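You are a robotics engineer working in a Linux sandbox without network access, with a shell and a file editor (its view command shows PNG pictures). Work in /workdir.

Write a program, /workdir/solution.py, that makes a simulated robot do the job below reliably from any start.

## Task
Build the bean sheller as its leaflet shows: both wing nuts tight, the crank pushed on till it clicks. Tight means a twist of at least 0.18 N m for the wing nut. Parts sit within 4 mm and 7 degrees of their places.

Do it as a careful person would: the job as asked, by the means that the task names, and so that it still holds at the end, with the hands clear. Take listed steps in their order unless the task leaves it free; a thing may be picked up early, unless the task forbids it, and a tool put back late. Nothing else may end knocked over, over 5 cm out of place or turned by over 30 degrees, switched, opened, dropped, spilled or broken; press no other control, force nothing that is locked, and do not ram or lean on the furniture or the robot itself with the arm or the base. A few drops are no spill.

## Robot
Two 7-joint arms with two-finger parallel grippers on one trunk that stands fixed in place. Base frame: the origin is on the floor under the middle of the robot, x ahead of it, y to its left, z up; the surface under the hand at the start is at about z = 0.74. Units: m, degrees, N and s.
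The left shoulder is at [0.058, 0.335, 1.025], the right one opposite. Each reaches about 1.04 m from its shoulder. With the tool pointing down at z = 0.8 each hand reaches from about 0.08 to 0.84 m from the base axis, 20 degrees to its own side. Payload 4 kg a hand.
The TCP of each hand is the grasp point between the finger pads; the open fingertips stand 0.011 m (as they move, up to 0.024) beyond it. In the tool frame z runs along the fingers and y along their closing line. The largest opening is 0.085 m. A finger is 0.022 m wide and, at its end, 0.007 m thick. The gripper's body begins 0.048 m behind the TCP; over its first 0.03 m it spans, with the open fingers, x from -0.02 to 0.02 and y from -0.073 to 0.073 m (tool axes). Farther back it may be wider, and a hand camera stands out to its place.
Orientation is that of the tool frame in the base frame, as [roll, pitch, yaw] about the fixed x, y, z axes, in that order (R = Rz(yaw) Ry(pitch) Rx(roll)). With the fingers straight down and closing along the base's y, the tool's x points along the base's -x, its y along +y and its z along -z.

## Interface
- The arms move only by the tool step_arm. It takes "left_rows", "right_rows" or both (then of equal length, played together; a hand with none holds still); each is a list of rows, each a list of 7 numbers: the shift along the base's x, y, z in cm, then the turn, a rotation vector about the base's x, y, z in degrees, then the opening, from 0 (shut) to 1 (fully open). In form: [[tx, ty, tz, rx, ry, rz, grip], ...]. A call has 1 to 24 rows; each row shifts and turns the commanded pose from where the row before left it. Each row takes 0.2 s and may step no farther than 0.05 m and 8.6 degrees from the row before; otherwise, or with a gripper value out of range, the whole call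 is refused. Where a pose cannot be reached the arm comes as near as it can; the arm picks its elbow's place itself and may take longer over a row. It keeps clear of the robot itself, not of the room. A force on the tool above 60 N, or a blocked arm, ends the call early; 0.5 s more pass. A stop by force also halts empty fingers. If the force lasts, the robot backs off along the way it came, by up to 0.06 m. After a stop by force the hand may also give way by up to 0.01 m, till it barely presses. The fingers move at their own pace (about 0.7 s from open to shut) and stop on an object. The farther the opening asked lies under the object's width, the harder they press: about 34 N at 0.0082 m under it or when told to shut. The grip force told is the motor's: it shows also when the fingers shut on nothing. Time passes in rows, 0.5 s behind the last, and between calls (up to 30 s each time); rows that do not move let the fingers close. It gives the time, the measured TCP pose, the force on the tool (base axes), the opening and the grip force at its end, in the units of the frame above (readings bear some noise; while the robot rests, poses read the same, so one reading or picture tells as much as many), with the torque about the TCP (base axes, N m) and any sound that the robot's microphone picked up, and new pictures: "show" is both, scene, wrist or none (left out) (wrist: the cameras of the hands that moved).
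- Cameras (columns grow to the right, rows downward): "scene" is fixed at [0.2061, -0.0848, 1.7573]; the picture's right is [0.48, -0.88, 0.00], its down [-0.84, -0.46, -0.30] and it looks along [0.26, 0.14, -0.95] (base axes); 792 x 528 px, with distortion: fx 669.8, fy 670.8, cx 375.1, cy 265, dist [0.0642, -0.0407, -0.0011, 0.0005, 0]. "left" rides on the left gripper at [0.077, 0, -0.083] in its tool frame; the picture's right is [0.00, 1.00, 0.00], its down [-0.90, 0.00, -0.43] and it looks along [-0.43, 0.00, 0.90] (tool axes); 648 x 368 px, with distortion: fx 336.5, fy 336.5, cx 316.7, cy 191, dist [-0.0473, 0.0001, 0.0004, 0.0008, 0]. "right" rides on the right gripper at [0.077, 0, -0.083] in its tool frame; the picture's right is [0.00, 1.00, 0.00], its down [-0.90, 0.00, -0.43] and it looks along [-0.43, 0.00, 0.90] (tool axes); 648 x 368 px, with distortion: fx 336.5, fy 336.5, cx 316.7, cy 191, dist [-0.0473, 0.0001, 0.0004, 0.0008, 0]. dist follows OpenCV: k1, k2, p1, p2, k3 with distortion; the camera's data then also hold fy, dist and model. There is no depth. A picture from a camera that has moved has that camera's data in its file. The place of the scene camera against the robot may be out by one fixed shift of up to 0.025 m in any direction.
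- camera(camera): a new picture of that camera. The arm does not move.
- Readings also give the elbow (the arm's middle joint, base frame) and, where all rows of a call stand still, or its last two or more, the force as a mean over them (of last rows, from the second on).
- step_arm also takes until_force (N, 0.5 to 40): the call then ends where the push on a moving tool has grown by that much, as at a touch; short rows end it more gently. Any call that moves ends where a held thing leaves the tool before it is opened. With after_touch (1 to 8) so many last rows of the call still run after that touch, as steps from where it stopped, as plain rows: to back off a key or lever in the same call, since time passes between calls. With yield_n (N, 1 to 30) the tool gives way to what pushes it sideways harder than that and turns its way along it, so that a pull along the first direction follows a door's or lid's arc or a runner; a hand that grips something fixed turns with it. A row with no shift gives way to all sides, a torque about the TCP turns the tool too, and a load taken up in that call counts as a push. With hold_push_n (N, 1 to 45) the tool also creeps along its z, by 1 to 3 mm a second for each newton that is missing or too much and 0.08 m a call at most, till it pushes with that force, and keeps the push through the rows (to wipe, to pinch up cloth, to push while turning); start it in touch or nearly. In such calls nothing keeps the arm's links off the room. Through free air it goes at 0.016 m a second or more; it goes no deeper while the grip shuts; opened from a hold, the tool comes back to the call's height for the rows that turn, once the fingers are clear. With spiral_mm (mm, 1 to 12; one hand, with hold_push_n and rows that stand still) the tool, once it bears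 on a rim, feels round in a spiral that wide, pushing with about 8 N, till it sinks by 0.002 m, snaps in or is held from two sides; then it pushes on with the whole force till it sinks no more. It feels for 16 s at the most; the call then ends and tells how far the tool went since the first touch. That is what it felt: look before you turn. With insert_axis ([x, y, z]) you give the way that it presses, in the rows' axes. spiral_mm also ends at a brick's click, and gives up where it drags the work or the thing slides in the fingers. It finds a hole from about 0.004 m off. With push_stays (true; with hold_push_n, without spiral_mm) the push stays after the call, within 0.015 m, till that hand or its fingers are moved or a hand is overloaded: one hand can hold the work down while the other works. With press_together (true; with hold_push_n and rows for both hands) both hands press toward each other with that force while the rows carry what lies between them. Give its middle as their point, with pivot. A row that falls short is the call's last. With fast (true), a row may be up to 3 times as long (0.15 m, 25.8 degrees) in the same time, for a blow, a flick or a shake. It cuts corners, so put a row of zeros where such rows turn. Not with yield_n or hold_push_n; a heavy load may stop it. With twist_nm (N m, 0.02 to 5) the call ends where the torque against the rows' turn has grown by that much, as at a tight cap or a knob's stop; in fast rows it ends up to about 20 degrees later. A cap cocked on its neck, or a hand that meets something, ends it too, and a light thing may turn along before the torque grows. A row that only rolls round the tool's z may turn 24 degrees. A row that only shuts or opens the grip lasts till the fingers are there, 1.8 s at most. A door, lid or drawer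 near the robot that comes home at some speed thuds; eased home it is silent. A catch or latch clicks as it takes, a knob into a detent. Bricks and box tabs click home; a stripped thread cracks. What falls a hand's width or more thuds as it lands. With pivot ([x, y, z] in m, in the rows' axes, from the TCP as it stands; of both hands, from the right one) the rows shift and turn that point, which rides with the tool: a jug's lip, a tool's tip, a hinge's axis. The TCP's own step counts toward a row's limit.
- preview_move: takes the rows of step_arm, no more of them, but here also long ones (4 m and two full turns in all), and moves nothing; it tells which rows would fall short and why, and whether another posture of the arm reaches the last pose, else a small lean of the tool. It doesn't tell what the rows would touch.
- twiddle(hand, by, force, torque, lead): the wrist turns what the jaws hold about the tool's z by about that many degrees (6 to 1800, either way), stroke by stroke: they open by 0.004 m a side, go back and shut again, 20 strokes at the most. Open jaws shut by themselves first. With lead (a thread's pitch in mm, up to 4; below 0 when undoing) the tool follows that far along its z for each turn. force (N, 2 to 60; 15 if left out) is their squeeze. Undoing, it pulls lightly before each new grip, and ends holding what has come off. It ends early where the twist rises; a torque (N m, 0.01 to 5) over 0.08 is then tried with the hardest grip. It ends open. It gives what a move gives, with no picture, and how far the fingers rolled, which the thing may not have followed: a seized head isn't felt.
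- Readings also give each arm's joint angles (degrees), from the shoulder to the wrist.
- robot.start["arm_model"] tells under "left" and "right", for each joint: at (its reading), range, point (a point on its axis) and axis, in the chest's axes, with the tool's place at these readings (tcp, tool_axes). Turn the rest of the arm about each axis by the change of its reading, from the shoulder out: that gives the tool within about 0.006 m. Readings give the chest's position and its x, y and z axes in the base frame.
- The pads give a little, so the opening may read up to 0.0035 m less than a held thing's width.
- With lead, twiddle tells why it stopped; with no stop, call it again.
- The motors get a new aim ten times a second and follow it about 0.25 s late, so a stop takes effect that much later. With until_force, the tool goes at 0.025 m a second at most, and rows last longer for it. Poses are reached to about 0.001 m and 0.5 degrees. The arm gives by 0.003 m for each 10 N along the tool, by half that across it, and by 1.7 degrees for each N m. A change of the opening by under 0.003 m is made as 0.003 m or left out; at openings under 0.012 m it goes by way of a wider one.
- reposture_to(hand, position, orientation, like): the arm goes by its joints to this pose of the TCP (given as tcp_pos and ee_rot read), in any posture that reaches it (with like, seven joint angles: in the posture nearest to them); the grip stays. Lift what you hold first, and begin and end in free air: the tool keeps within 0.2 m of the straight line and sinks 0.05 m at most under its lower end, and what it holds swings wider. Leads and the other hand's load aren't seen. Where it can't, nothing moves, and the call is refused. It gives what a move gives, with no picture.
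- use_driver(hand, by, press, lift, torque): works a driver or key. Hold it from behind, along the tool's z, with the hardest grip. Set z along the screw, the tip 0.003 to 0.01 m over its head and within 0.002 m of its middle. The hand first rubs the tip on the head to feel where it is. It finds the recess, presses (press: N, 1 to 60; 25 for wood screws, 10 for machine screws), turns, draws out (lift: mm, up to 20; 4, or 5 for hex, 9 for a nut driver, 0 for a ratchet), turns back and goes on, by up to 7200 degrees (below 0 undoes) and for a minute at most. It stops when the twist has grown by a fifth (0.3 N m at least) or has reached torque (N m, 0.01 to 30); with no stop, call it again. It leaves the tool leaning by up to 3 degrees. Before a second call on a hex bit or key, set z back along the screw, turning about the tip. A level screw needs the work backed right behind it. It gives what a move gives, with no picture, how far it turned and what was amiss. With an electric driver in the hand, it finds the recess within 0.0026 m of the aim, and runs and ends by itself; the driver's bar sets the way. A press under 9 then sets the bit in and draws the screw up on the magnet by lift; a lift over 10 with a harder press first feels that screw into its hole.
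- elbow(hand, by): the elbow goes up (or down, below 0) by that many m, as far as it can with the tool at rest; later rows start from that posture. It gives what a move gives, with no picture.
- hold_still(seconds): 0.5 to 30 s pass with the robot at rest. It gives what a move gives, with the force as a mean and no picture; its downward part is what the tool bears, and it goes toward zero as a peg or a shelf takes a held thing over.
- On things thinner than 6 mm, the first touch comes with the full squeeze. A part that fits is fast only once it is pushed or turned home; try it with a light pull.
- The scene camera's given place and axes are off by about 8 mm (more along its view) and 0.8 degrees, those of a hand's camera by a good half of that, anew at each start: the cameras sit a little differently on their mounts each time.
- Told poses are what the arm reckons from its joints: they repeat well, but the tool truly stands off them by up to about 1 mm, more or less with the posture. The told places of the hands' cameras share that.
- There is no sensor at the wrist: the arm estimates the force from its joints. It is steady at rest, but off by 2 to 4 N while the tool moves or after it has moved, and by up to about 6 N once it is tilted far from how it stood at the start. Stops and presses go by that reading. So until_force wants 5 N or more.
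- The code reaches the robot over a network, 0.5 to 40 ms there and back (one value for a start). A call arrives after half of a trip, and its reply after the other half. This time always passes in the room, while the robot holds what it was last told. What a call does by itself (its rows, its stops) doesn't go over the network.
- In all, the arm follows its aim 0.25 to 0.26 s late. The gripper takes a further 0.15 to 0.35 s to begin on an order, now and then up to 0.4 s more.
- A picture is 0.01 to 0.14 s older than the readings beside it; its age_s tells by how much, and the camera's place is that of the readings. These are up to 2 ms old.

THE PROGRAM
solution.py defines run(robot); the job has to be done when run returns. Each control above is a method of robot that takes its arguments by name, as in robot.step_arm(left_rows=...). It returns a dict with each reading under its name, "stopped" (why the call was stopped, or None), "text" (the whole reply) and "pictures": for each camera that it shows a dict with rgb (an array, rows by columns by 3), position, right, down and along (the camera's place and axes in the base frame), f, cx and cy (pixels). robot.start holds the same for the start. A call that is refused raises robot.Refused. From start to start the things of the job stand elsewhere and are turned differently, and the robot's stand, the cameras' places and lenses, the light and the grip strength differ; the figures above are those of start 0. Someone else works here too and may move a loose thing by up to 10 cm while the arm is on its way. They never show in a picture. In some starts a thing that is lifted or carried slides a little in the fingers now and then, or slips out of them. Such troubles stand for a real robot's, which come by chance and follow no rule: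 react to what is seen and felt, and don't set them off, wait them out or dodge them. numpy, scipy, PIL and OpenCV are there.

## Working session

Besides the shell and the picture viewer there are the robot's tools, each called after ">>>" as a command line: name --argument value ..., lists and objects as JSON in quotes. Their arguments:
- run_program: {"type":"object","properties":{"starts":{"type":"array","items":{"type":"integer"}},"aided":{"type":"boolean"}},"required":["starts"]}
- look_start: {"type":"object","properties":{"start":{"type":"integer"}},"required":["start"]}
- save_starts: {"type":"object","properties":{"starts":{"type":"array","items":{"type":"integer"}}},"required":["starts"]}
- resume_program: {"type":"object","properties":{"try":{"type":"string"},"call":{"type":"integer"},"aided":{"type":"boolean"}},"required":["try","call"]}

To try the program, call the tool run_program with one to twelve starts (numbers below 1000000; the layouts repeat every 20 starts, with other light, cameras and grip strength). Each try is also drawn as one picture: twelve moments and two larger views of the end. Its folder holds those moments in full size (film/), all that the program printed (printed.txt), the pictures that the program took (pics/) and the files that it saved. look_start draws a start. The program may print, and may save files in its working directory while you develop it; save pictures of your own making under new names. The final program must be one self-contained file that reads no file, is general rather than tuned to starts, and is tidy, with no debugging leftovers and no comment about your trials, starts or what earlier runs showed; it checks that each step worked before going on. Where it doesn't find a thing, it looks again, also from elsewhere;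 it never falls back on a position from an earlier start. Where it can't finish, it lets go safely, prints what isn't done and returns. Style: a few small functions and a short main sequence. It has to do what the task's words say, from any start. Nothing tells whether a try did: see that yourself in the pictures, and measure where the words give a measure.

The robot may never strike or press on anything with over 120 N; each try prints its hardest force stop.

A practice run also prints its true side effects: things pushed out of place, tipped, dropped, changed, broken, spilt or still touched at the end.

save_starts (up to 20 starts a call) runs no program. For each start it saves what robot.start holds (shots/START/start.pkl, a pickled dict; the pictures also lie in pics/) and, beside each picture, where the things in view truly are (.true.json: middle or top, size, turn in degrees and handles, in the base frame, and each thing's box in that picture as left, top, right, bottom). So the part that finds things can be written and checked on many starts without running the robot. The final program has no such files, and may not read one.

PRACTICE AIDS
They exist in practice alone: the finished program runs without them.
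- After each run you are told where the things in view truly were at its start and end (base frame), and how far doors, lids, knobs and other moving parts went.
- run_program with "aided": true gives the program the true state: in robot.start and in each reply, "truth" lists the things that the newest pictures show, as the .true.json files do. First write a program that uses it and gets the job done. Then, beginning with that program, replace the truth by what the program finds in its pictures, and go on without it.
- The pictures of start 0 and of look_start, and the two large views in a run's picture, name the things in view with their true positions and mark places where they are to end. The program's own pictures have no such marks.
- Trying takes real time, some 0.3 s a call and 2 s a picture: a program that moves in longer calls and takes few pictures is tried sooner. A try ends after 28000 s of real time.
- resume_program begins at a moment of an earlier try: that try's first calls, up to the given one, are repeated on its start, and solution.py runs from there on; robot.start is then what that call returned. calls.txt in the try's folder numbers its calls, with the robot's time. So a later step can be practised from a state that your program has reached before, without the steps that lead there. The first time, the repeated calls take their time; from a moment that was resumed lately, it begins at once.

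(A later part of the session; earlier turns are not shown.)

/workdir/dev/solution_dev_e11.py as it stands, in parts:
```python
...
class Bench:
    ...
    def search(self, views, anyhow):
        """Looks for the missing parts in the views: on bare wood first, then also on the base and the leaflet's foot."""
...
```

```bash
cd /workdir; sed -n 1480,1990p solution.py
```

```text
    def ends(self, grasp, width):
        kind, seat, key = self.part.kind, self.seat, grasp.round(2).tobytes()
            way, weight = (LIFT, 0.5) if seat is None else (np.r_[LIFT[:2], seat.way[::-1]], 3 if kind is NUT else 1)
            self.known[key] = sites(kind, self.goals, grasp, width, self.solids, way, weight)

    def best_move(self, T, bound):
        """The best way to do it if the part lies at T, or None if there is none that costs less than the bound."""
        kind, best, candidates = self.part.kind, None, []
        lying = [(0, T @ A) for A in kind.alike]
        for cost, width, grasp in [] if self.seat and lying_nut(kind, T) else holds(kind, T):
            if (starts := sites(kind, lying, grasp, width, self.solids, LIFT, 0.5)) and (ends := self.ends(grasp, width)):
                candidates.append((cost, starts, ends))
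        arms = self.bench.arms[1:] if self.seat and kind is CRANK else self.bench.arms
        for (cost, starts, ends), arm in itertools.product(sorted(candidates, key=lambda c: c[0] + c[1][0].cost + c[2][0].cost), arms):
            fewer, more = (ends, starts) if self.seat else (starts, ends)
            first = best_site(arm, fewer, bound - cost - more[0].cost)
            if second := first and best_site(arm, more, bound - cost - first[0]):
                start, end = (second[1], first[1]) if self.seat else (first[1], second[1])
                best = Move(cost + first[0] + second[0], arm, self.part, start, end, self.seat)
                bound = best.cost - 0.3
        return best

    def prelude(self, ups):
        """The errand of setting the part down, as it lies or with one of these directions up, so that this one becomes easy."""
        ups = [*ups, *(up for up in [self.part.T[2, :3]] if np.max(np.array(ups) @ up) < 0.99)]
        goals = [(cost + move.cost, T) for cost, T in spot_goals(self.bench, self.part, ups) if (move := self.best_move(T, self.bound - 3))]
        least = min((cost for cost, _ in goals), default=0)
        return Errand(self.bench, self.part, [(cost - least, T @ A) for cost, T in goals for A in self.part.kind.alike])


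def cheapest(errands):
    best = None
    for errand in errands:
        best = errand.best_move(errand.part.T, best.cost if best else errand.bound) or best
    return best


def seat_goals(seat):
    """The poses at which a part may be let go into the seat, with their costs."""
    return [(0.15 * height, shifted(seat.T @ A, Z * height)) for height in range(seat.kind.fall, -1, -3) for A in seat.turns]


def room_on_mat(solids):
    """For each square mm of the mat, by y and x from its corner, how far off the nearest of the solids is."""
    free = np.ones((int(np.ptp(MAT_Y)), int(np.ptp(MAT_X))), np.uint8)
    for shape, T in solids:
        for corners in np.split(apply(T, shape.corners)[:, :2] - (MAT_X[0], MAT_Y[0]), shape.starts):
            cv2.fillConvexPoly(free, cv2.convexHull(corners.astype(np.int32)), 0)
    return cv2.distanceTransform(free, cv2.DIST_L2, 5)


def spot_goals(bench, part, ups):
    """Poses on free spots of the mat, with one of these directions of the part up: a few for each way round."""
    kind, goals = part.kind, []
    room, spots = room_on_mat([(BASE, pose()), (STANDS, pose()), *bench.things(part)]), grid(range(-160, 81, 15), range(-345, 346, 15), [0])
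    for R in (turn(Z, yaw) @ upright(up) for up in ups for yaw in np.arange(0, kind.period(up), 45)):
        points = (spots[:, None] + apply(resting(kind, R, 0 * X, MAT), kind.shape.probes[::5]))[..., :2]
        x, y = np.int32(points - (MAT_X[0], MAT_Y[0])).transpose(2, 0, 1)
        gaps = np.where(mat_depth(points).min(2) > 8, room[y % room.shape[0], x % room.shape[1]], 0).min(1)
        costs = np.where(gaps > 12, np.maximum(0, 60 - gaps) / 12 + np.abs(spots[:, 1]) / 150, np.inf)
        for _ in range(4):
            if np.isfinite(cost := costs.min()):
                goals.append((cost, resting(kind, R, spot := spots[costs.argmin()], MAT)))
                costs[np.linalg.norm(spots - spot, axis=1) < 80] = np.inf
    return goals


def clearing_move(bench, parts):
    """A move, with no end chosen yet, that takes one of the parts or a neighbour out of a tight corner; or None."""
    def remoteness(other):
        return min(np.linalg.norm((other.centre - part.centre)[:2]) for part in parts) - other.centre[2] + 130 * bool(other.kind.perch)

    for part in sorted((part for part in bench.loose() if not part.moved and remoteness(part) < 150), key=remoteness):
        solids = bench.solids(part)
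        starts = sorted((site for cost, width, grasp in rough_grasps(part.kind, part.T)
                         for site in sites(part.kind, [(cost, part.T)], grasp, width, solids, LIFT, 0.5)), key=lambda site: site.cost)
        if best := best_site(arm := bench.arms[int(part.centre[1] < 0)], starts, 25):
            return Move(best[0], arm, part, best[1], None, None)
    return None


def next_move(bench, seat, parts):
    """The move that takes one of the parts to the seat, or else the first of several moves that do."""
    errands = [Errand(bench, part, seat_goals(seat), seat) for part in parts]
    for ups in ([Z], [up for up in seat.kind.rests if np.abs(up).max() > 0.99 or seat.kind is CHUTE]):
        if move := cheapest(errands):
            return move
        errands = [errand.prelude(ups) for errand in errands]
    if move := cheapest(errands) or clearing_move(bench, parts):
        return move
    raise Snag(f"there is no way to take the {seat.kind.name}")


def seats():
    """The seats in the leaflet's order."""
    frames = [Seat(FRAME, (0, y, 0), Z * STUD_TOP) for y in (62, -62)]
    brass, white, black = ([Seat(kind, frame.T[:3, 3] + Z * z, Z * (118 - z), frame, nudges=np.outer((2.2, 1), unit(frame.T[:3, 3])))
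                            for frame in frames] for kind, z in ((BRASS, 40), (WHITE, 56), (BLACK, 87)))
    lower, upper = (Seat(kind, Z * z, [Z * (125 - z), Z * 7], nudges=np.outer((2.5, -2.5, 0), Y))
                    for kind, z in ((BLACK_ROLLER, 56), (WHITE_ROLLER, 87)))
    across = [pose(R=turn(Z, 90 * s)) @ flip for s in BOTH for flip in BUFFER.flips]
    return [*frames, *brass, lower, *white, upper, *black,
            *(Seat(BUFFER, below.T[:3, 3] + Z * 13, [Z * 20, Z * 11], below, across, push=13) for below in black),
            Seat(PAN, (66, 0, 0), Z * 6, nudges=1.8 * np.array([X + Y, Y - X, -X - Y, X - Y, 0 * X])), Seat(CHUTE, (-51.9, 0, 0), Z * 17.5),
            Seat(PLATE, Z * 118, Z * 21.5, slack=5), *(Seat(NUT, (*at, THREAD_TOP), Z * 7, turns=[pose(R=turn(Z, a)) for a in range(0, 360, 45)]) for at in STUDS),
            Seat(GUARD, (0, 104, 0), [(0, 40, 19), Z * 19, Z * 11.5]),
            Seat(CRANK, (0, -82, 87), -Y * 18, upper, [pose(R=turn(Y, a)) for a in range(0, 360, 5)], slack=8)]


# ---------------------------------------------------------------- handling parts

IN_HAND = spread((1, 0.5, 0.8), (1, 3, 1))
ON_BASE = spread((1, 1, 0.7), 0.2)
SEATED = spread((0.7, 0.7, 0.1), (0.2, 0.2, 1))
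SLIDES = grid(np.arange(-10, 10.5), [0], np.arange(-6, 20.5))
PITCH, TIGHT = 1, 0.42
HANGING = pose((0, -86.5, 87), turn(Y, -90))
TAPS = sorted(grid((0, 1, -1), (0, 1, -1, 2, -2), [0]), key=np.linalg.norm)
PLAY = grid(np.arange(-1.5, 2), np.arange(-1.5, 2), [0])


def look_at_load(bench, arm):
    """A view in which the hold on the load has been measured afresh."""
    view, shape, pinch = arm.look(), arm.load.kind.held, Z * 12
    tool, view.tool = view.tool, pose()
    swings = sorted(np.arange(-8, 9) * np.clip(90 / shape.radius, 1.5, 3), key=abs)
    trials = [pose(pinch, turn(Y, swing)) @ pose(-pinch) @ arm.hold for swing in swings]
    trials += [arm.hold @ pose(R=turn(Z, a)) for a in range(-24, 25, 6) if arm.load.kind is NUT]
    others = [(other, inv(tool) @ T) for other, T in bench.fixtures() if clearance(hand_at(tool, arm.width), [(other, T)], 25) < 25]
    hold, seen = locate(shape, trials, SLIDES, [view], others, IN_HAND, apply(inv(arm.hold), pinch))
    arm.hold, view.tool = hold, tool
    if seen < 0.12:
        raise Snag(f"the {arm.load.kind.name} does not sit in the fingers as it should")
    return view


def skimming(arm, tool, site):
    """The tool pose, at the height found by touch at which the shutting fingers just clear the table."""
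    arm.step(shifted(tool, -Z * 7), 1, until_force=5)
    arm.relax()
    rise = 0.8 + (tip_reach(site.opening) - tip_reach(site.width)) * tool[2, 2]
    return shifted(tool, Z * (arm.tool[2, 3] + rise - tool[2, 3]))


def take(bench, move):
    """Grips the part."""
    arm, part, site = move.arm, move.part, move.start
    grasp = inv(site.part) @ site.tool
    arm.grip(site.opening)
    arm.travel(backed(site.tool, HOVER), site.reach(arm)[1])
    _, T, agreement = bench.check(part, site.part, [arm.look()])
    if agreement < SEEN or apart(T @ grasp, site.tool)[0] > 5:
        raise Snag(f"the {part.kind.name} is not where it was")
    part.T, tool = T, T @ grasp
    arm.move(backed(tool, 35))
    if move.end and lying_nut(part.kind, T) and site.width > 30 and abs(site.tool[2, 1]) < 0.05:
        tool = shifted(site.tool, (tool - site.tool)[:3, 3] * (1, 1, 0))
        arm.move(shifted(tool, Z * 3), 3, until_force=7)
        tool = skimming(arm, tool, site)
    else:
        arm.move(tool, 3, until_force=7)
    arm.settle(tool)
    arm.grip(site.width - 9 if move.end else 0)
    if not arm.pinching or (move.end and abs(arm.width - site.width + 0.5) > min(3.5, site.width / 2)):
        raise Snag(f"the {part.kind.name} is not between the fingers")
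    arm.load, arm.hold = part, shifted(inv(tool) @ T, (inv(arm.tool) @ tool)[:3, 3] * (1, 0, 1))


def lift(arm, seat):
    """Frees the load: back along the way into the seat if it is on that way, else straight up."""
    if not seat.in_line(arm.carried):
        return arm.move(shifted(arm.tool, Z * 25), 5)
    length = seat.way[0] @ seat.out
    for by in (seat.out * max(0, length - seat.height(arm.carried)), seat.way[0] + seat.out * (20 - length)):
        arm.move(shifted(arm.tool, by), 4, until_force=15)


def seat_as_seen(bench, arm, seat):
    """The correction that takes the seat's drawn place to where this arm finds it now."""
    view = look_at_load(bench, arm)
    load = [(arm.load.kind.shape, view.tool @ arm.hold)]
    fix, share = fit(BASE, pose(), [view], bench.things() + load, prior=ON_BASE, pivot=seat.T[:3, 3])
    if seat.mate:
        mate = seat.mate.part
        T, share = fit(mate.kind.shape, fix @ mate.T, [view], [(BASE, fix), *bench.things(mate), *load], (4, 3, 3, 2, 2, 2), SEATED)
        fix = T @ inv(mate.T)
    return fix


def approach(move):
    """Where the load has to pass on its way in, measured from where it is let go; it waits at the first of these."""
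    way = move.seat.way - move.seat.out * move.seat.height(move.end.part)
    return [way[0] + move.seat.out * 20, *way[:-1], way[-1] + move.seat.out * 8, way[-1] + move.seat.out * 3]


def bring(arm, site, by):
    """Carries the load to where it waits, that far from its place at the site."""
    hover = shifted(site.part, by) @ inv(arm.hold)
    joints = arm.reach([hover, site.part @ inv(arm.hold)])[1]
    arm.travel(hover, site.reach(arm)[1] if joints is None else joints)


def line_up(bench, move):
    """Takes the load on to the mouth of its seat and gives its goal there."""
    arm, goal = move.arm, seat_as_seen(bench, move.arm, move.seat) @ move.end.part
    for by in approach(move)[1:]:
        arm.move(shifted(goal, by) @ inv(arm.hold), 4, until_force=8)
    arm.settle(shifted(goal, by) @ inv(arm.hold))
    return goal


def hold_down(arm):
    """Presses on the top plate with the shut fingertips and keeps up the push."""
    tool = pose((0, 15, PLATE_TOP), turn(X, -15) @ turn(Z, -90) @ DOWN) @ pose(-Z * tip_reach(4))
    arm.grip(4)
    arm.travel(backed(tool, 30), arm.reach([backed(tool, 30), tool])[1], alone=False)
    arm.move(backed(tool, 7))
    arm.play([np.zeros(6)] * 10, hold_push_n=35, push_stays=True)
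    if arm.force[2] < 20:
        raise Snag("the sheller is not held down")


def shortfall(arm, seat, goal):
    return (arm.carried[:3, 3] - goal[:3, 3]) @ seat.out


def sink(arm, seat, goal):
    """Eases the load toward its goal, and lightly onto its seat, till it is there or bears on something; tells how far it is short."""
    beyond = 1.5 * (seat.height(goal) < 2) + 0.3 * (seat.push - 6)
    stopped = arm.carry(shifted(goal, -seat.out * beyond), 2, until_force=seat.push)
    return shortfall(arm, seat, goal)


def feel_round(arm, seat, goal):
    """Lets the load find its way in from where it bears on a rim; gives the goal in line with that."""
    arm.play([np.zeros(6)] * 2, hold_push_n=8, spiral_mm=4, insert_axis=(arm.chain.frame[:3, :3].T @ -seat.out).tolist())
    return pose(arm.carried[:3, 3] - seat.out * shortfall(arm, seat, goal), goal[:3, :3])


def tap_round(arm, seat, goal):
    """Tries the load beside the rim that it bears on, without dragging it; gives the goal in line with the way in."""
    short = shortfall(arm, seat, goal)
    for by in TAPS:
        arm.carry(shifted(arm.carried, seat.out * 4), 2)
        arm.settle(shifted(goal, by + seat.out * (short + 4)) @ inv(arm.hold))
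        arm.carry(shifted(goal, by + seat.out * (short - 4)), 2, until_force=seat.push)
        if shortfall(arm, seat, goal) < short - 3:
            return shifted(goal, by)
    raise Snag(f"the {seat.kind.name} finds no way in")


def insert(arm, seat, goal):
    """Lowers the load to its goal; tells whether it got there."""
    for _ in range(3):
        if (short := sink(arm, seat, goal)) < 7 and len(seat.nudges):
            for nudge in seat.nudges:
                stopped = arm.carry(shifted(goal, nudge + seat.out * (max(0, shortfall(arm, seat, goal)) - 1.5)), 1, until_force=10)
            short = sink(arm, seat, shifted(goal, seat.nudges[-1]))
        if short < seat.slack:
            return True
        goal = (tap_round if seat.kind is GUARD else feel_round)(arm, seat, goal)
    return sink(arm, seat, goal) < seat.slack


def push_on(arm, seat, goal):
    """Pushes the crank along its shaft, harder step by step, until it clicks; then draws the roller back to its place."""
    for wanted in range(10, 56, 3):
        if arm.clicked:
            arm.relax()
            return arm.settle(shifted(arm.tool, seat.out * (seat.height(HANGING) - shortfall(arm, seat, goal))))
        arm.shove(-seat.out * np.clip(0.5 * (wanted - arm.force @ seat.out), 0.5, 3))
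    raise Snag("the crank does not click")


def let_go(arm, opening):
    arm.relax()
    arm.load.T, arm.load = arm.carried, None
    arm.grip(opening)
    arm.move(backed(arm.tool, 25), 5)
    arm.move(backed(arm.tool, HOVER - 25))


def set_down(arm, site):
    part = arm.load
    bring(arm, site, Z * 35)
    stopped = arm.carry(shifted(site.part, -Z * 3), 2, until_force=5)
    let_go(arm, site.opening)
    part.T, part.studied = site.part, False


def press_home(arm, top):
    """Presses down on the point with the shut fingertips."""
    tool = pose(top + Z * tip_reach(4), upright(-arm.tool[:3, 2]) @ arm.tool[:3, :3])
    arm.grip(4)
    arm.move(backed(tool, 14))
    arm.play([np.zeros(6)] * 12, hold_push_n=26)
    arm.move(backed(tool, 45))
    arm.grip(WIDEST)


def put_in(bench, move):
    """Takes the load into its seat and lets go of it."""
    arm, seat = move.arm, move.seat
    bring(arm, move.end, approach(move)[0])
    if seat.kind is CRANK:
        hold_down(arm.other)
    arm.clicked = False
    if not insert(arm, seat, goal := line_up(bench, move)):
        lift(arm, seat)
        if not insert(arm, seat, goal := line_up(bench, move)):
            raise Snag(f"the {seat.kind.name} does not go in")
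    if seat.kind is CRANK:
        push_on(arm, seat, goal)
    let_go(arm, move.end.opening)
    if seat.kind is BUFFER:
        press_home(arm, goal[:3, 3] + Z * (seat.T[2, 3] + BUFFER.shape.high[2] - goal[2, 3]))


def upsets(seat, T):
    """T, and the poses near it in which a part may have come to rest at its seat."""
    kind, centre = seat.kind, apply(T, seat.kind.shape.centre)
    if kind is NUT:
        return [shifted(T, Z * z) @ pose(R=turn(Z, a)) for z in (0, -3, -6, 3, 6) for a in sorted(range(-90, 90, 10), key=abs)]
    if kind is CRANK:
        return [T @ pose(R=turn(Y, a)) for a in sorted(range(-90, 91, 4), key=abs)]
    tilts = [pose(centre + Z * 2.6, turn(X, s * 3)) @ pose(-centre) @ T for s in BOTH if kind.shape.radius > 50]
    return [shifted(T, Z * z) for z in range(0, kind.fall + 12, 2)] + tilts


def inspect(bench, arm, part, seat, yaws):
    """The pose in which views from these sides show the part at its seat, or None."""
    shape, others, centre = part.kind.shape, bench.fixtures(part), part.centre
    side, views = np.sign(round(centre[1] / 30) or arm.side), [arm.look()]
    for yaw in yaws:
        with suppress(Snag):
            views.append(arm.look_at(centre, 130 + 1.5 * shape.radius, -yaw * side, -20))
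    for view in views:
        view.tool = inv(fit(BASE, pose(), [view], [*others[1:], (shape, part.T)], prior=ON_BASE, pivot=centre)[0]) @ view.tool
    T, seen = locate(shape, upsets(seat, part.T), PLAY, views, others, spread((0.8, 0.8, 2), 2), shape.centre, 0.003)
    return T if seen > 0.22 else None


def confirm(bench, arm, part, seat, expected):
    """Finds out whether a part that has left the hand sits in its seat; if not, it counts as loose wherever it is seen."""
    part.seat = seat.part = None
    for yaws in ((60,), (25, 95)):
        part.T = expected
        if (T := inspect(bench, arm, part, seat, yaws)) is not None:
            if np.max(apply(T - expected, part.kind.shape.corners) @ seat.out) > seat.slack + part.kind.fall:
                part.T, part.studied = T, True
            else:
                part.seat, seat.part = seat, part
                part.T = pose(np.r_[expected[:2, 3], T[2, 3]], upright(T[:3, 2]) @ T[:3, :3]) if part.kind is NUT else expected
            return
        bench.parts.remove(part)
        bench.look_around(part.centre)
        if part.kind not in bench.missing():
            return
        bench.parts.append(part)
    bench.parts.remove(part)


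def best_posture(bench, tools):
    """Of these tool poses, the one that an arm can come down on best: that arm, the pose and the joint angles above it."""
    options = [(arm, tool, *arm.reach([backed(tool, 30), tool])) for arm in bench.arms for tool in tools]
    arm, tool, cost, joints = min(options, key=lambda o: o[2] + (0 if o[3] is None else np.abs(o[3][6]) / 30))
    if joints is None:
        raise Snag("neither arm can reach the place")
    return arm, tool, joints


def comes_tight(arm):
    """Whether the twist on the nut rises and holds up as it is turned on by small steps."""
    twists = []
    while len(twists) < 5 or (len(twists) < 16 and np.mean(twists[-4:]) > TIGHT / 3):
        arm.roll(3, 3)
        twists.append(arm.twist)
        if len(twists) > 1 and min(twists[-2:]) > TIGHT:
            return True
    return False


def screw_down(arm, nut, halfway):
    """Turns the nut down its stud by half turns of the wings until it is tight; halfway is the tool's pose in the middle of each."""
    tool = halfway @ pose(R=turn(Z, -90))
    arm.roll(-90, 22.5)
    for _ in range(24):
        arm.move(tool, 5, until_force=8)
        arm.settle(tool)
        arm.grip(0)
        if not 2 < arm.width < 7:
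            raise Snag("the wings are not between the fingers")
        turned = 0
        while turned < 175 and arm.roll(180 - turned, 10, PITCH / 2 * (1 - turned / 180), twist_nm=TIGHT):
            tight, turned = comes_tight(arm), apart(tool, arm.tool)[1]
            if tight:
                nut.T = pose(np.r_[nut.T[:2, 3], PLATE_TOP], arm.tool[:3, :3] @ DOWN)
                return
        arm.grip(46)
        arm.roll(-180, 22.5)
        tool = backed(tool, -PITCH / 2 * (tool[2, 3] - tip_reach(3) > PLATE_TOP + 11.2))
    raise Snag("the wing nut does not come tight")


def tighten(bench, seat):
    """Screws the nut tight and looks at it; tells whether it is down on the plate."""
    nut, tight = seat.part, False
    arm, halfway, joints = best_posture(bench, [nut.T @ pose(Z * (11.2 + tip_reach(3)), turn(Z, 90 * s) @ DOWN) for s in BOTH])
    arm.grip(46)
    arm.travel(backed(halfway, 30), joints)
    with suppress(Snag):
        screw_down(arm, nut, halfway)
        tight = True
    arm.grip(46)
    arm.move(backed(arm.tool, HOVER))
    confirm(bench, arm, nut, seat, nut.T)
    return tight and seat.part and nut.T[2, 3] < PLATE_TOP + 3


def put_aside(bench, arm):
    """Sets the load down on a free spot, however it is held."""
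    kind = arm.load.kind
    goals = [(cost, T @ A) for cost, T in spot_goals(bench, arm.load, kind.rests) for A in kind.alike]
    goals += [(cost + 3 + z, shifted(T, Z * z)) for cost, T in spot_goals(bench, arm.load, [arm.carried[2, :3]]) for z in (0, 4, 10)]
    options = sites(kind, goals, inv(arm.hold), arm.width, bench.solids(), LIFT, 0.5)
    if not (best := best_site(arm, options, np.inf)):
        raise Snag(f"there is no room to put the {kind.name} down")
    set_down(arm, best[1])


def free_hand(bench, move, seat):
    """Leaves the hand empty and clear after a snag; tells whether the part has been set down in good order."""
    arm = move.arm
    arm.snags.append((move.end if arm.load and move.end else move.start).tool)
    with suppress(Snag):
        arm.relax()
        if arm.load and arm.pinching:
            lift(arm, seat)
            put_aside(bench, arm)
            return True
    with suppress(Snag):
        if arm.load and arm.pinching:
            arm.step(shifted(arm.tool, Z * (TABLE - arm.tool[2, 3])), 5, until_force=6)
    if arm.load:
        arm.load.T, arm.load = arm.carried, None
    arm.grip(max(arm.opening, min(move.start.opening, arm.width + 16)))
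    if clearance(arm.body(arm.tool), bench.solids(), 14) < 14:
        arm.step(backed(arm.tool, 25), 5)
    return False


def attempt(bench, seat):
    """Makes one move toward filling the seat, and brings what is known up to date whatever comes of it."""
    move = next_move(bench, seat, bench.candidates(seat.kind))
    arm, part = move.arm, move.part
    try:
        take(bench, move)
        lift(arm, seat)
        if not move.end:
            part.moved = True
            return put_aside(bench, arm)
        look_at_load(bench, arm)
        if not move.seat:
            return set_down(arm, move.end)
        put_in(bench, move)
    except Snag as snag:
        part.studied, held = False, arm.load
        if free_hand(bench, move, seat):
            return
        if not (move.seat and seat.in_line(part.T)):
            bench.parts = [other for other in bench.parts if other is not held]
            return bench.look_around(part.centre)
    confirm(bench, arm, part, seat, HANGING if seat.kind is CRANK else shifted(move.end.part, -Z * seat.height(move.end.part)))


def fill(bench, seat):
    """Fits a part into the seat for good."""
    for arm in bench.arms:
        arm.snags = []
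    for _ in range(30):
        if not seat.part:
            attempt(bench, seat)
        if seat.part and (seat.kind is not NUT or tighten(bench, seat)):
            return
    raise Snag(f"the {seat.kind.name} could not be fitted")


def stand_clear(bench):
    for arm in bench.arms:
        with suppress(Snag):
            arm.park()
            arm.grip(WIDEST)


def run(robot):
    bench, todo = Bench(robot), seats()
    try:
        bench.survey()
        while todo:
            fill(bench, todo[0])
            todo.pop(0)
        print("The bean sheller is built: both wing nuts are tight and the crank has clicked on.")
    except (Snag, robot.Refused) as snag:
        print(f"Stopped, because {snag}. Not done: {', '.join(seat.kind.name for seat in todo)}.")
    stand_clear(bench)
```

```bash
cd /workdir/dev; cat rep.sh; ls ../runs/035_start121 | head; grep -n -B12 -A14 "white roller is not where" ../runs/035_start121/printed.txt | cut -c1-220 | head -90
```

```text
for d in /workdir/runs/$1_*; do echo "== $d"; grep -E "SNAG|FATAL|gone|refused" $d/log.txt | cut -c1-150; grep -E "stopped True|push .* True" $d/log.txt | cut -c1-120
grep -ohE "heard: [a-z, ]*" $d/texts.txt | sort | uniq -c | tr '\n' ' '; echo; echo moves $(grep -c "\] move " $d/log.txt) spirals $(grep -c "\] spiral " $d/log.txt) taps $(grep -c "\] tap " $d/log.txt); done
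calls.txt
film
film.png
log.txt
pics
printed.txt
shots.pkl
solution.py
state_0041.pkl
state_0082.pkl
```

```bash
cd /workdir/dev; grep -n "# dev" src/*.py | cut -c1-200; cat ed.py; awk 'length>150 {print FILENAME": "FNR": "length}' ../solution.py
```

```text
src/50_arm.py:145:            note("refused", halvings, self.joints.round(), joints.round())  # dev
src/60_bench.py:99:                note("align", arm.name, T[:3, 3], share)  # dev
src/60_bench.py:114:        note("leaflet", leaflet[:3, 3], share)  # dev
src/60_bench.py:125:                    note("found", kind.name, show(self.parts[-1].T), best.agreement, wrong(self.parts[-1], best.T))  # dev
src/60_bench.py:139:            note("studied", part.kind.name, best.score, best.agreement, best.T is not None and show(best.T @ inv(part.T))[3:], wrong(part, best.T))  # dev
src/60_bench.py:161:                note("gone", part.kind.name)  # dev
src/60_bench.py:168:        note("base", show(T), seen)  # dev
src/80_steps.py:24:    note("in hand", show(pose(Z * -12) @ hold @ inv(arm.hold) @ pose(Z * 12)), seen, arm.width, wrong(arm.load, tool @ hold, tool))  # dev
src/80_steps.py:36:    note("skim", arm.tool[2, 3] + rise - tool[2, 3], arm.force)  # dev
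src/80_steps.py:47:    note("before grasp", T is not None and show(pose(-site.part[:3, 3]) @ T @ inv(site.part) @ pose(site.part[:3, 3])), agreement, wrong(part, T))  # dev
src/80_steps.py:60:    note("gripped", arm.width, arm.read("grip_force"), arm.force, show(inv(tool) @ arm.tool))  # dev
src/80_steps.py:80:    note("base seen", show(inv(seat.T) @ fix @ seat.T), share)  # dev
src/80_steps.py:84:        note("mate seen", show(inv(mate.T) @ inv(fix) @ T), share)  # dev
src/80_steps.py:130:    note("sink", stopped and stopped[:60], show(inv(goal) @ arm.carried), arm.force)  # dev
src/80_steps.py:136:    arm.look()  # dev
src/80_steps.py:138:    note("spiral", show(inv(goal) @ arm.carried), arm.force)  # dev
src/80_steps.py:149:        note("tap", by, show(inv(goal) @ arm.carried), arm.force)  # dev
src/80_steps.py:161:                note("nudge", bool(stopped), show(inv(goal) @ arm.carried), arm.force)  # dev
src/80_steps.py:176:        note("push", wanted, arm.clicked, show(inv(goal) @ arm.carried), arm.force, arm.other.force)  # dev
src/80_steps.py:192:    note("set down", stopped and stopped[:60], show(inv(site.part) @ arm.carried), arm.force)  # dev
src/80_steps.py:203:    note("pressed", show(inv(tool) @ arm.tool), arm.force)  # dev
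src/80_steps.py:221:    note("let go", show(inv(goal) @ arm.carried), arm.force)  # dev
src/80_steps.py:248:    note("seated", show(pose(-centre) @ T @ inv(part.T) @ pose(centre)), seen, np.max(apply(T - part.T, shape.corners) @ seat.out), wrong(part, T))  # dev
src/80_steps.py:287:        note("twist", arm.twist, arm.width)  # dev
src/80_steps.py:301:        note("wings", arm.width, arm.force, tool[2, 3] - tip_reach(3))  # dev
src/80_steps.py:307:            note("stopped", tight, turned, show(arm.tool), wrong(nut, nut.T))  # dev
src/80_steps.py:346:    arm.look()  # dev
src/80_steps.py:369:    note("move", seat.kind.name, arm.name, round(move.cost, 1), show(move.start.tool), move.end and show(move.end.tool), bool(move.seat), part.kind.name, move.start.width)  # dev
src/80_steps.py:381:        note("SNAG", snag)  # dev
import glob
def sub(f,a,b,n=1):
    f=glob.glob(f'/workdir/dev/src/{f}*')[0] if f[0].isdigit() else f
    t=open(f).read();assert a in t,(f,a);open(f,'w').write(t.replace(a,b,n))
def cut(f,a,b,new):
    'replace from a up to (not including) b'
    f=glob.glob(f'/workdir/dev/src/{f}*')[0] if f[0].isdigit() else f
    t=open(f).read();i=t.index(a);j=t.index(b,i+1) if b else len(t);open(f,'w').write(t[:i]+new+t[j:])
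../solution.py: 724: 179
../solution.py: 1586: 163
```

```bash
cd /workdir/dev; grep -n -B22 -A14 "white roller is not where" ../runs/035_start121/log.txt | cut -c1-200 | head -70; echo ======; grep -n -B8 -A12 "SNAG" ../runs/035_start124/log.txt | cut -c1-200 | head -60
```

```text
125-[323 818s] nudge False [-0.27  0.87  0.17 -0.14 -0.02  0.02] [-1.78  3.21  2.  ]
126-[324 819s] nudge False [ 0.04  1.57 -1.03 -0.14 -0.02 -0.08] [-1.58  3.41  3.  ]
127-[325 820s] sink None [-0.07  0.53 -1.03 -0.04 -0.02 -0.05] [-1.29  2.31  3.  ]
128-[325 820s] let go [-0.06  1.53 -1.03 -0.04 -0.02 -0.05] [-1.29  2.31  3.  ]
129-[333 841s] seated [-0.11 -0.65 -0.46 -0.43 -0.5  -0.33] 0.37 -0.25 
130-[334 842s] == saved 6 white bearing
131-[339 860s] studied white roller 592.15 0.28 [ 0.02  0.04 -0.12] 
132-[339 860s] move white roller left 0.9 [ -94.95  300.88   14.9   127.07 -127.34    0.16] [   0.      6.     96.95  127.28 -127.28    0.  ] True white roller 30
133-[342 866s] before grasp [-0.29  0.87 -0.39  0.47  0.01  0.12] 0.35 
134-[349 876s] gripped 29.1 42.5 [-0.6  2.2  0.9] [ 0.48  0.24 -1.03  0.3  -0.3  -0.43]
135-[351 878s] in hand [-0.68 -0.12  0.24 -0.31 -0.4   0.42] 0.43 29.1 
136-[355 884s] in hand [-0.23 -0.    0.28 -0.34 -0.22 -0.04] 0.39 29.1 
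137-[355 884s] base seen [ 0.26 -0.2   0.68 -0.28  0.04 -0.01] 0.55
138-[363 895s] sink stopped in row 8 (left hand): the force on the tool changed  [ 0.06 -0.63  1.42 -0.08  0.02  0.06] [-0.   0.8  2.3]
139-[364 897s] nudge False [ 0.66  3.22 -0.68  0.12  0.02  0.06] [-1.2  1.3  0.3]
140-[365 899s] nudge False [-0.14 -0.98 -0.4   0.12  0.02  0.06] [-1.8  4.9  1.6]
141-[366 900s] nudge False [-0.02 -0.99 -1.29  0.02 -0.08  0.06] [-1.7  4.6  1.8]
142-[367 901s] sink None [-0.02 -0.99 -1.39  0.02 -0.08  0.06] [-1.7  2.5  1.4]
143-[367 901s] let go [-0.02 -0.99 -1.39  0.02 -0.08  0.06] [-1.7  2.5  1.4]
144-[373 916s] seated [-0.01 -2.29  1.38 -0.86 -0.48  0.28] 0.32 2.93 
145-[373 916s] move white roller right 0.8 [  -0.12    3.86   98.25  127.39 -126.77    1.49] [   0.      6.     96.95  127.28 -127.28    0.  ] True white roller 30
146-[379 926s] before grasp [ 0.28 -0.23 -0.47 -0.5  -0.02 -0.1 ] 0.08 
147:[379 926s] SNAG the white roller is not where it was
148-[384 928s] seated [ 0.07 -2.07  0.58 -0.95 -0.42  0.18] 0.32 2.29 
149-[385 929s] == saved 7 white roller
150-[389 944s] studied black bearing 367.05 0.32 [0.   0.26 0.29] 
151-[393 976s] studied black bearing 419.87 0.32 [-0.25  0.29 -0.09] 
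152-[393 976s] move black bearing right 4.6 [  34.   -295.48   16.42  179.91   -1.45    0.  ] [   0.     62.    125.91   -0.   -180.     -0.  ] True black bearing 24
153-[396 991s] before grasp [-0.54 -0.01 -0.25 -0.07  0.37  0.14] 0.38 
154-[403 1000s] gripped 24.1 34.7 [ 0.1  0.1 -1.2] [-0.48  0.36 -0.44 -0.24 -0.14 -0.09]
155-[405 1002s] in hand [-0.23 -0.08  0.64  0.12  0.19 -0.27] 0.32 24.1 
156-[409 1012s] in hand [-0.16  0.06 -0.27 -0.07  0.67 -0.04] 0.47 24.1 
157-[409 1012s] base seen [ 0.27  0.29 -0.18  0.08  0.05  0.02] 0.52
158-[409 1012s] mate seen [-0.4   0.42 -0.01  0.   -0.13 -0.37] 0.48
159-[416 1022s] sink None [ 0.36  1.07  0.44 -0.27 -0.04  0.06] [0.71 2.2  0.2 ]
160-[417 1024s] nudge False [-1.04 -0.61 -1.97  0.33  0.15  0.16] [-0.01 -1.4  -0.6 ]
161-[418 1025s] nudge False [ 0.52 -0.87 -1.27  0.03  0.05  0.06] [ 1.29 -2.31 -2.8 ]
======
58-[148 468s] nudge False [ 0.46  1.19 -1.16 -0.22  0.03  0.06] [-0.7 -3.5  1.1]
59-[149 469s] nudge False [ 0.35  1.28 -1.27  0.17  0.23 -0.03] [ 0.7 -3.5  1. ]
60-[150 470s] sink None [-0.94  0.68 -0.14  0.36 -0.17 -0.07] [ 0.2 -2.4 -0.1]
61-[150 470s] let go [-0.94  1.68 -0.14  0.36 -0.17 -0.07] [ 0.2 -2.4 -0.1]
62-[158 483s] seated [ 0.24  0.35 -0.18 -1.04  0.36 -0.74] 0.39 0.12 
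63-[159 484s] == saved 2 brass bearing
64-[159 484s] move brass bearing right 11.4 [ 147.49 -256.18    1.33  176.41   35.77    0.76] [-155.5    75.     14.12  180.     -0.      0.  ] False brass bearing 28
65-[164 516s] before grasp [-0.83 -0.26 -0.17 -0.12  0.66 -0.89] 0.36 
66:[166 520s] SNAG stopped in row 13 (right hand): the force on the tool changed by as much as was asked; the commanded pose now lies on the row's line, as far along as the tool got
67-[176 549s] base [ 0.14 -0.2   0.22 -0.03 -0.01 -0.07] 0.44
68-[190 576s] gone wing nut
69-[190 576s] found wing nut [ -48.61 -176.43  -15.54   24.05 -107.08  -89.19] 0.28 
70-[194 588s] studied brass bearing 543.23 0.33 [ 0.22 -0.29  0.95] 
71-[194 588s] move brass bearing right 11.9 [ 147.23 -256.13    1.48  -35.83  176.25    0.26] [-164.5    75.     14.12  180.     -0.      0.  ] False brass bearing 28
72-[197 624s] before grasp [ 0.04 -0.2  -0.08  0.27 -0.02 -0.27] 0.44 
73-[204 633s] gripped 27.9 30.1 [-1.7 -1.   2.3] [-0.2   0.16 -0.4   0.15 -0.21  0.16]
74-[206 635s] in hand [-0.88  0.06  0.51  0.11  0.14  0.09] 0.52 27.9 
75-[211 650s] set down None [ 0.11 -0.19 -0.9  -0.14 -0.04 -0.14] [-0.7 -1.   4.2]
76-[221 680s] studied brass bearing 596.88 0.37 [ 0.02 -0.41 -0.04] 
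77-[221 680s] move brass bearing left 7.7 [-159.05   74.55   14.64  127.13  127.04    0.47] [ -0.   -62.    95.91 180.     0.     0.  ] True brass bearing 24
78-[224 699s] before grasp [-0.17 -0.15 -0.31  0.04  0.14 -0.18] 0.4 
```

```bash
cd /workdir/dev; cat > st2.py <<'E'
import glob,re,collections
d=collections.defaultdict(list)
for f in sorted(glob.glob('/workdir/runs/03[1-5]_*/log.txt')):
    kind=None
    for l in open(f):
        m=re.search(r'\] move ([a-z ]+?) (left|right)',l)
        if m: kind=m.group(1)
        m=re.search(r'\] seated \[.*\] ([-\d.]+) ([-\d.]+)',l)
        if m: d[kind].append((float(m.group(2)),float(m.group(1))))
for k,v in d.items():
    print(k,len(v),'h',sorted(x for x,s in v if s>0.22)[-7:],'seen',sorted(s for x,s in v)[:6])
E
python3 st2.py
```

```text
side frame 28 h [-0.06, -0.02, -0.02, -0.0, 0.06, 0.28, 0.38] seen [0.4, 0.41, 0.44, 0.44, 0.46, 0.46]
brass bearing 28 h [0.68, 0.75, 0.79, 0.88, 1.2, 1.58, 1.6] seen [0.31, 0.31, 0.33, 0.33, 0.33, 0.34]
black roller 15 h [-0.14, -0.01, 0.49, 0.49, 1.76, 1.86, 6.41] seen [0.28, 0.29, 0.3, 0.31, 0.31, 0.32]
white bearing 28 h [-0.22, -0.2, -0.16, -0.14, -0.02, 0.08, 0.14] seen [0.35, 0.36, 0.37, 0.38, 0.38, 0.39]
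white roller 15 h [-0.22, -0.15, -0.09, 0.21, 0.89, 2.29, 2.93] seen [0.3, 0.32, 0.32, 0.32, 0.33, 0.33]
black bearing 28 h [0.84, 0.87, 0.93, 0.99, 1.12, 4.47, 4.75] seen [0.26, 0.26, 0.28, 0.28, 0.3, 0.3]
red buffer 28 h [2.01, 2.59, 2.76, 3.02, 3.13, 3.35, 4.59] seen [0.47, 0.48, 0.48, 0.48, 0.48, 0.48]
pod pan 14 h [0.69, 0.75, 0.89, 0.93, 1.47, 1.63, 1.79] seen [0.31, 0.33, 0.34, 0.35, 0.36, 0.36]
feed chute 14 h [-0.42, -0.41, -0.4, -0.15, -0.11, 0.03, 0.06] seen [0.38, 0.4, 0.41, 0.41, 0.41, 0.41]
top plate 14 h [0.68, 0.9, 1.71, 1.83, 2.22, 2.6, 3.08] seen [0.43, 0.44, 0.45, 0.45, 0.45, 0.45]
wing nut 56 h [0.98, 1.15, 1.2, 1.33, 1.78, 1.79, 2.65] seen [0.27, 0.29, 0.3, 0.3, 0.31, 0.31]
gear guard 14 h [0.25, 0.46, 0.7, 0.75, 0.81, 0.92, 1.54] seen [0.47, 0.48, 0.49, 0.49, 0.5, 0.51]
crank 14 h [-0.69, -0.28, 0.14, 0.46, 1.68, 1.68, 2.8] seen [0.38, 0.42, 0.43, 0.43, 0.44, 0.44]
```

```bash
cd /workdir/runs; grep -n -B9 -A22 "seated .* 6.41" 03[1-5]_*/log.txt | cut -c1-190; grep -n -B6 -A6 "seated .* 4.47\|seated .* 4.75" 03[1-5]_*/log.txt | cut -c1-190
```

```text
031_start100/log.txt-86-[221 613s] in hand [-0.61 -0.06  1.33  0.26 -1.25 -0.08] 0.38 28.8 
031_start100/log.txt-87-[225 618s] in hand [ 0.25 -0.03 -0.24  0.29  0.32 -0.05] 0.38 28.8 
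031_start100/log.txt-88-[225 618s] base seen [-0.43  0.05  0.16 -0.13  0.05 -0.05] 0.56
031_start100/log.txt-89-[233 631s] sink None [ 0.41 -0.56  1.13 -0.25 -0.27  0.25] [-0.69  3.    2.7 ]
031_start100/log.txt-90-[234 632s] nudge False [-0.04  0.84  0.63 -0.25 -0.07  0.05] [-0.79  1.1   3.9 ]
031_start100/log.txt-91-[235 634s] nudge False [ 0.22  0.32  0.54 -0.35  0.03 -0.05] [-2.18  5.31  7.8 ]
031_start100/log.txt-92-[236 635s] nudge False [ 0.25 -0.06  0.63 -0.25 -0.07  0.05] [-2.88  6.41  9.8 ]
031_start100/log.txt-93-[237 636s] sink None [ 0.52 -0.46 -0.23  0.25  0.03 -0.05] [-2.18  6.31 13.  ]
031_start100/log.txt-94-[237 636s] let go [ 0.52 -0.46 -0.23  0.25  0.03 -0.05] [-2.18  6.31 13.  ]
031_start100/log.txt:95:[247 654s] seated [-0.42 -0.85  2.25 -2.64 -0.2   0.08] 0.31 6.41 
031_start100/log.txt-96-[247 654s] move black roller left 0.7 [ -0.44   5.61  68.46 125.75 125.93  -2.68] [  0.     6.    65.95 127.28 127.28  -0.  ] True black roller 30
031_start100/log.txt-97-[251 659s] before grasp [-0.06 -0.52 -0.57  0.18 -0.    0.04] 0.21 
031_start100/log.txt-98-[258 668s] gripped 29.1 39.4 [0.3 1.2 0.2] [ 0.25  0.26 -0.1  -0.28  0.35 -0.45]
031_start100/log.txt-99-[261 674s] in hand [-2.21 -0.06  1.39 -0.08 -2.67  0.4 ] 0.36 29.1 
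031_start100/log.txt-100-[265 677s] in hand [-0.04  0.07  0.2   0.16  1.05  0.26] 0.35 29.1 
031_start100/log.txt-101-[265 677s] base seen [-0.29 -0.45  0.28 -0.03  0.02 -0.04] 0.6
031_start100/log.txt-102-[273 689s] sink None [ 0.03 -0.49 -1.04  0.2  -0.49 -0.38] [ 0.4  1.4 -1.4]
031_start100/log.txt-103-[274 691s] nudge False [ 0.03  1.22 -1.19 -0.21  0.21 -0.06] [ 0.89 -2.   -2.3 ]
031_start100/log.txt-104-[275 692s] nudge False [ 0.2  -1.04 -1.41 -0.   -0.09  0.04] [-0.19  2.5  -0.8 ]
031_start100/log.txt-105-[276 693s] nudge False [-0.28 -0.53 -1.21 -0.   -0.09  0.14] [ 0.7  1.5 -1.2]
031_start100/log.txt-106-[277 694s] sink None [ 0.19 -0.04 -1.21 -0.   -0.09 -0.06] [-0.3  0.9 -1. ]
031_start100/log.txt-107-[277 694s] let go [ 0.19 -0.04 -1.21 -0.   -0.09 -0.06] [-0.3  0.9 -1. ]
031_start100/log.txt-108-[284 701s] seated [ 0.17  1.38 -0.18  1.24  0.01  0.3 ] 0.35 1.76 
031_start100/log.txt-109-[285 702s] == saved 4 black roller
031_start100/log.txt-110-[290 721s] studied white bearing 362.94 0.27 [-0.03  0.24  0.87] 
031_start100/log.txt-111-[296 756s] studied white bearing 407.51 0.31 [-0.37  0.18  0.1 ] 
031_start100/log.txt-112-[296 756s] move white bearing right 1.7 [  22.45 -245.31   22.96   -0.24 -179.99   -0.36] [   0.     62.     99.41   -0.   -180.     -0.  ] True white bearing 24
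031_start100/log.txt-113-[299 763s] before grasp [ 0.02 -0.21 -0.03 -0.46 -0.03  0.03] 0.34 
031_start100/log.txt-114-[306 772s] gripped 23.9 35.4 [ 1.  -0.3 -1.5] [-0.    0.17  0.24 -0.02  0.34  0.01]
031_start100/log.txt-115-[308 774s] in hand [-0.82 -0.07  0.4  -0.46 -0.36 -0.42] 0.48 23.9 
031_start100/log.txt-116-[312 779s] in hand [ 0.07 -0.07 -0.06  0.19  0.09 -0.12] 0.5 23.9 
031_start100/log.txt-117-[312 779s] base seen [ 0.06 -0.01  0.28 -0.04  0.08  0.01] 0.55
031_start100/log.txt-185-[506 1241s] mate seen [-0.14  0.4   0.    0.11  0.02  0.03] 0.5
031_start100/log.txt-186-[513 1251s] sink None [-0.24 -0.1   0.34 -0.13 -0.05  0.05] [ 0.3 -1.2 -1.4]
031_start100/log.txt-187-[514 1252s] nudge False [-0.41 -1.33 -1.36  0.37  0.25  0.05] [ 0.8  0.3 -1.5]
031_start100/log.txt-188-[515 1253s] nudge False [-0.15 -1.34 -1.47  0.17 -0.05  0.05] [-0.4  0.1 -1.3]
031_start100/log.txt-189-[516 1254s] sink None [ 0.06 -0.36 -0.36 -0.43 -0.05 -0.05] [-0.2  1.3 -1.6]
031_start100/log.txt-190-[516 1254s] let go [ 0.05 -1.36 -0.37 -0.43 -0.05 -0.05] [-0.2  1.3 -1.6]
031_start100/log.txt:191:[522 1265s] seated [ 0.19 -0.67  3.77  3.85  0.6   0.16] 0.31 4.75 
031_start100/log.txt-192-[523 1266s] == saved 9 black bearing
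031_start100/log.txt-193-[529 1285s] studied red buffer 330.21 0.57 [-0.16 -0.09  4.74] 
031_start100/log.txt-194-[537 1318s] studied red buffer 320.52 0.56 [-0.04 -0.19  5.9 ] 
031_start100/log.txt-195-[537 1318s] move red buffer right 6.7 [ 167.21 -282.57    8.89  179.87   -0.      0.97] [   0.     62.    141.27    0.   -180.      0.  ] True red buffer 16
031_start100/log.txt-196-[540 1331s] before grasp [-0.36  0.26  0.05 -0.01  0.29 -1.33] 0.54 
031_start100/log.txt-197-[547 1340s] gripped 14.3 25.7 [ 1.2 -0.1 -0.5] [ 0.42 -0.5  -1.2  -0.06  0.16  0.01]
--
035_start121/log.txt-172-[443 1063s] mate seen [-0.4   0.18  0.    0.12 -0.01  0.29] 0.47
035_start121/log.txt-173-[450 1073s] sink None [-0.31  0.16  1.21  0.08 -0.19 -0.02] [-0.49  2.5  -1.3 ]
035_start121/log.txt-174-[451 1075s] nudge False [-0.11 -0.47  1.01  0.38 -0.19 -0.01] [-1.88  4.61  1.3 ]
035_start121/log.txt-175-[452 1076s] nudge False [-0.19 -0.64  0.9   0.08  0.11  0.18] [-1.98  4.31  3.3 ]
035_start121/log.txt-176-[453 1077s] sink None [-0.13  0.25  0.8   0.08  0.01 -0.12] [-3.27  5.12  5.6 ]
035_start121/log.txt-177-[453 1077s] let go [-0.13 -0.75  0.8   0.08  0.01 -0.12] [-3.27  5.12  5.6 ]
035_start121/log.txt:178:[460 1088s] seated [-0.04 -0.95  3.67  2.75 -0.82  1.45] 0.26 4.47 
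035_start121/log.txt-179-[461 1089s] == saved 9 black bearing
035_start121/log.txt-180-[466 1106s] studied red buffer 315.9 0.56 [-0.1  -0.14 -3.77] 
035_start121/log.txt-181-[471 1135s] studied red buffer 315.44 0.56 [-0.2  -0.07  1.69] 
035_start121/log.txt-182-[471 1135s] move red buffer right 6.5 [  65.42 -352.58   21.11  173.71  -46.55    0.95] [   0.     62.    141.27    0.   -180.      0.  ] True red buffer 16
035_start121/log.txt-183-[474 1149s] before grasp [-0.05  0.53  0.04  0.16  0.21 -0.23] 0.54 
035_start121/log.txt-184-[481 1159s] gripped 14.0 28.4 [0.01 1.2  2.4 ] [ 0.43 -0.2  -0.64 -0.13 -0.27 -0.32]
```

```bash
cd /workdir/runs; ls 035_start121 035_start121/film | head -60; cat 035_start121/printed.txt | cut -c1-300| head -20; sed -n 184,240p 035_start121/log.txt | cut -c1-170 | grep -v "in hand\|studied"
```

```text
035_start121:
calls.txt
film
film.png
log.txt
pics
printed.txt
shots.pkl
solution.py
state_0041.pkl
state_0082.pkl
state_0117.pkl
state_0160.pkl
state_0197.pkl
state_0246.pkl
state_0296.pkl
state_0334.pkl
state_0385.pkl
state_0426.pkl
state_0461.pkl
state_0509.pkl
state_0551.pkl
state_0594.pkl
state_0634.pkl
state_0670.pkl
state_0971.pkl
state_1250.pkl
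state_1442.pkl
state_1551.pkl
texts.txt

035_start121/film:
00_0s.png
01_77s.png
02_213s.png
03_360s.png
04_577s.png
05_890s.png
06_1230s.png
07_1627s.png
08_2007s.png
09_2467s.png
10_3034s.png
11_3657s.png
DONE
cpu 519.367335704 sim 3657.3 calls 1554
[481 1159s] gripped 14.0 28.4 [0.01 1.2  2.4 ] [ 0.43 -0.2  -0.64 -0.13 -0.27 -0.32]
[488 1173s] base seen [ 0.29  0.32 -0.06  0.05  0.1   0.02] 0.53
[488 1173s] mate seen [ 0.17  0.27 -0.    0.01 -0.    0.01] 0.49
[496 1182s] sink None [ 0.19 -0.03 -1.07 -0.16  0.11  0.03] [-0.6  0.6  3.3]
[496 1182s] let go [ 0.19 -0.03 -1.07 -0.16  0.11  0.03] [-0.6  0.6  3.3]
[502 1192s] pressed [ 0.23  1.71 -0.48 -0.31 -0.29 -0.1 ] [-7.11 -2.77 27.1 ]
[508 1201s] seated [-0.06  0.73  0.53 -0.96 -2.33  0.09] 0.51 0.9 
[509 1202s] == saved 10 red buffer
[509 1202s] move red buffer right 6.6 [ 167.73 -296.14    8.71  179.94   -0.      1.07] [   0.    -62.    141.27    0.   -180.      0.  ] True red buffer 16
[513 1209s] before grasp [-0.26  0.24  0.04  0.02  0.3  -1.85] 0.52 
[520 1219s] gripped 14.0 28.2 [ 0.81  1.5  -1.9 ] [-0.68  0.04  0.06  0.55  0.11  0.05]
[526 1231s] base seen [-0.21 -0.32  0.84 -0.16  0.05 -0.  ] 0.51
[526 1231s] mate seen [-0.21 -0.69  0.    0.   -0.    0.65] 0.37
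[534 1240s] sink stopped in row 6 (right hand): the force on the tool changed [ 0.22  0.74  6.67  0.06 -0.14 -0.05] [-0.59  2.    1.7 ]
[536 1247s] spiral [ 0.92  0.04 -0.33  0.26  0.96  0.24] [-0.8  0.8 -0.1]
[537 1248s] sink None [ 0.03  0.39 -0.63  0.06  0.26  0.25] [-1.4   0.21  3.2 ]
[537 1248s] let go [ 0.95  0.43 -0.63  0.06  0.26  0.25] [-1.4   0.21  3.2 ]
[543 1258s] pressed [-1.55  0.92 -1.46  0.09 -0.59 -0.  ] [-7.5  -0.86 26.2 ]
[550 1278s] seated [ 1.46 -0.24  1.29 -0.19 -1.62  0.  ] 0.49 1.53 
[551 1278s] == saved 11 red buffer
[556 1294s] move pod pan right 6.3 [-182.55  -63.3    16.88 -133.05 -119.22    1.8 ] [ 91.5    0.    33.25 127.28 127.28  -0.  ] True pod pan 3
[559 1303s] before grasp [-0.15 -0.68 -0.87  0.18 -0.01  0.11] 0.3 
[566 1313s] gripped 2.8 37.6 [ 0.2  0.5 -1.1] [-0.42  0.23 -0.16 -0.07  0.4   0.23]
[572 1322s] base seen [ 0.75 -0.62  0.2  -0.   -0.04 -0.07] 0.49
[579 1330s] sink stopped in row 7 (right hand): the force on the tool changed [ 1.06  0.38  4.23  0.05 -0.25  0.14] [ 0.01  1.   -0.1 ]
[580 1331s] nudge False [ 2.07  1.87  4.33  0.15 -0.25  0.04] [0.7 0.5 2.1]
[581 1333s] nudge False [ 0.02  2.69  4.28  0.45 -0.15 -0.06] [0.51 1.2  4.3 ]
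[582 1334s] nudge False [-1.65  1.49  4.21  0.35  0.15 -0.16] [1.32 3.29 5.5 ]
[583 1336s] nudge False [-1.53 -1.91 -1.06 -0.55  0.45 -0.16] [-0.47  5.5  -0.1 ]
[584 1338s] nudge False [ 0.23 -1.64 -1.3  -0.25  0.15  0.04] [-0.99  2.71  0.8 ]
[585 1338s] sink None [ 0.4  -1.64 -1.43 -0.15 -0.15 -0.06] [-1.99  1.81  0.6 ]
[585 1338s] let go [ 0.4  -1.64 -1.43 -0.15 -0.15 -0.06] [-1.99  1.81  0.6 ]
[593 1358s] seated [ 0.71 -0.54 -0.15 -0.02 -1.59  0.03] 0.35 0.61 
[594 1359s] == saved 12 pod pan
[599 1377s] move feed chute left 1.2 [  42.45  350.91   53.34  143.36 -107.58   -0.46] [-51.9    0.    67.97 180.     0.     0.  ] True feed chute 56
[602 1389s] before grasp [-0.11  0.89 -0.34  0.59 -0.25 -0.02] 0.43 
[609 1399s] gripped 56.0 42.6 [-0.4  0.4  1.9] [ 0.04  0.47 -0.27 -0.22 -0.05  0.18]
[615 1411s] base seen [ 0.18 -0.25  0.17 -0.05 -0.09 -0.02] 0.38
[622 1419s] sink stopped in row 6 (left hand): the force on the tool changed  [ 0.23  0.09 16.63  0.11 -0.14  0.07] [-1.4  0.9  2.2]
[624 1425s] spiral [-2.62  0.03 -1.16  0.21 -0.54 -0.23] [-1.3 -0.6  2.1]
[625 1426s] sink None [ 0.1   0.07 -1.17  0.01 -0.04 -0.23] [-1.9 -0.   2.9]
[625 1426s] let go [-2.52  0.09 -1.17  0.01 -0.04 -0.23] [-1.9 -0.   2.9]
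[633 1438s] seated [-1.1   0.05 -0.7   0.55 -0.03 -0.28] 0.42 -0.42 
[634 1439s] == saved 13 feed chute
[639 1456s] move top plate left 3.2 [-169.93  294.98   11.64 -127.14  127.36   -0.11] [   0.      0.    134.97  127.28 -127.28    0.  ] True top plate 56
[642 1464s] before grasp [ 0.1   0.24 -0.12 -0.07 -0.    0.02] 0.61 
```

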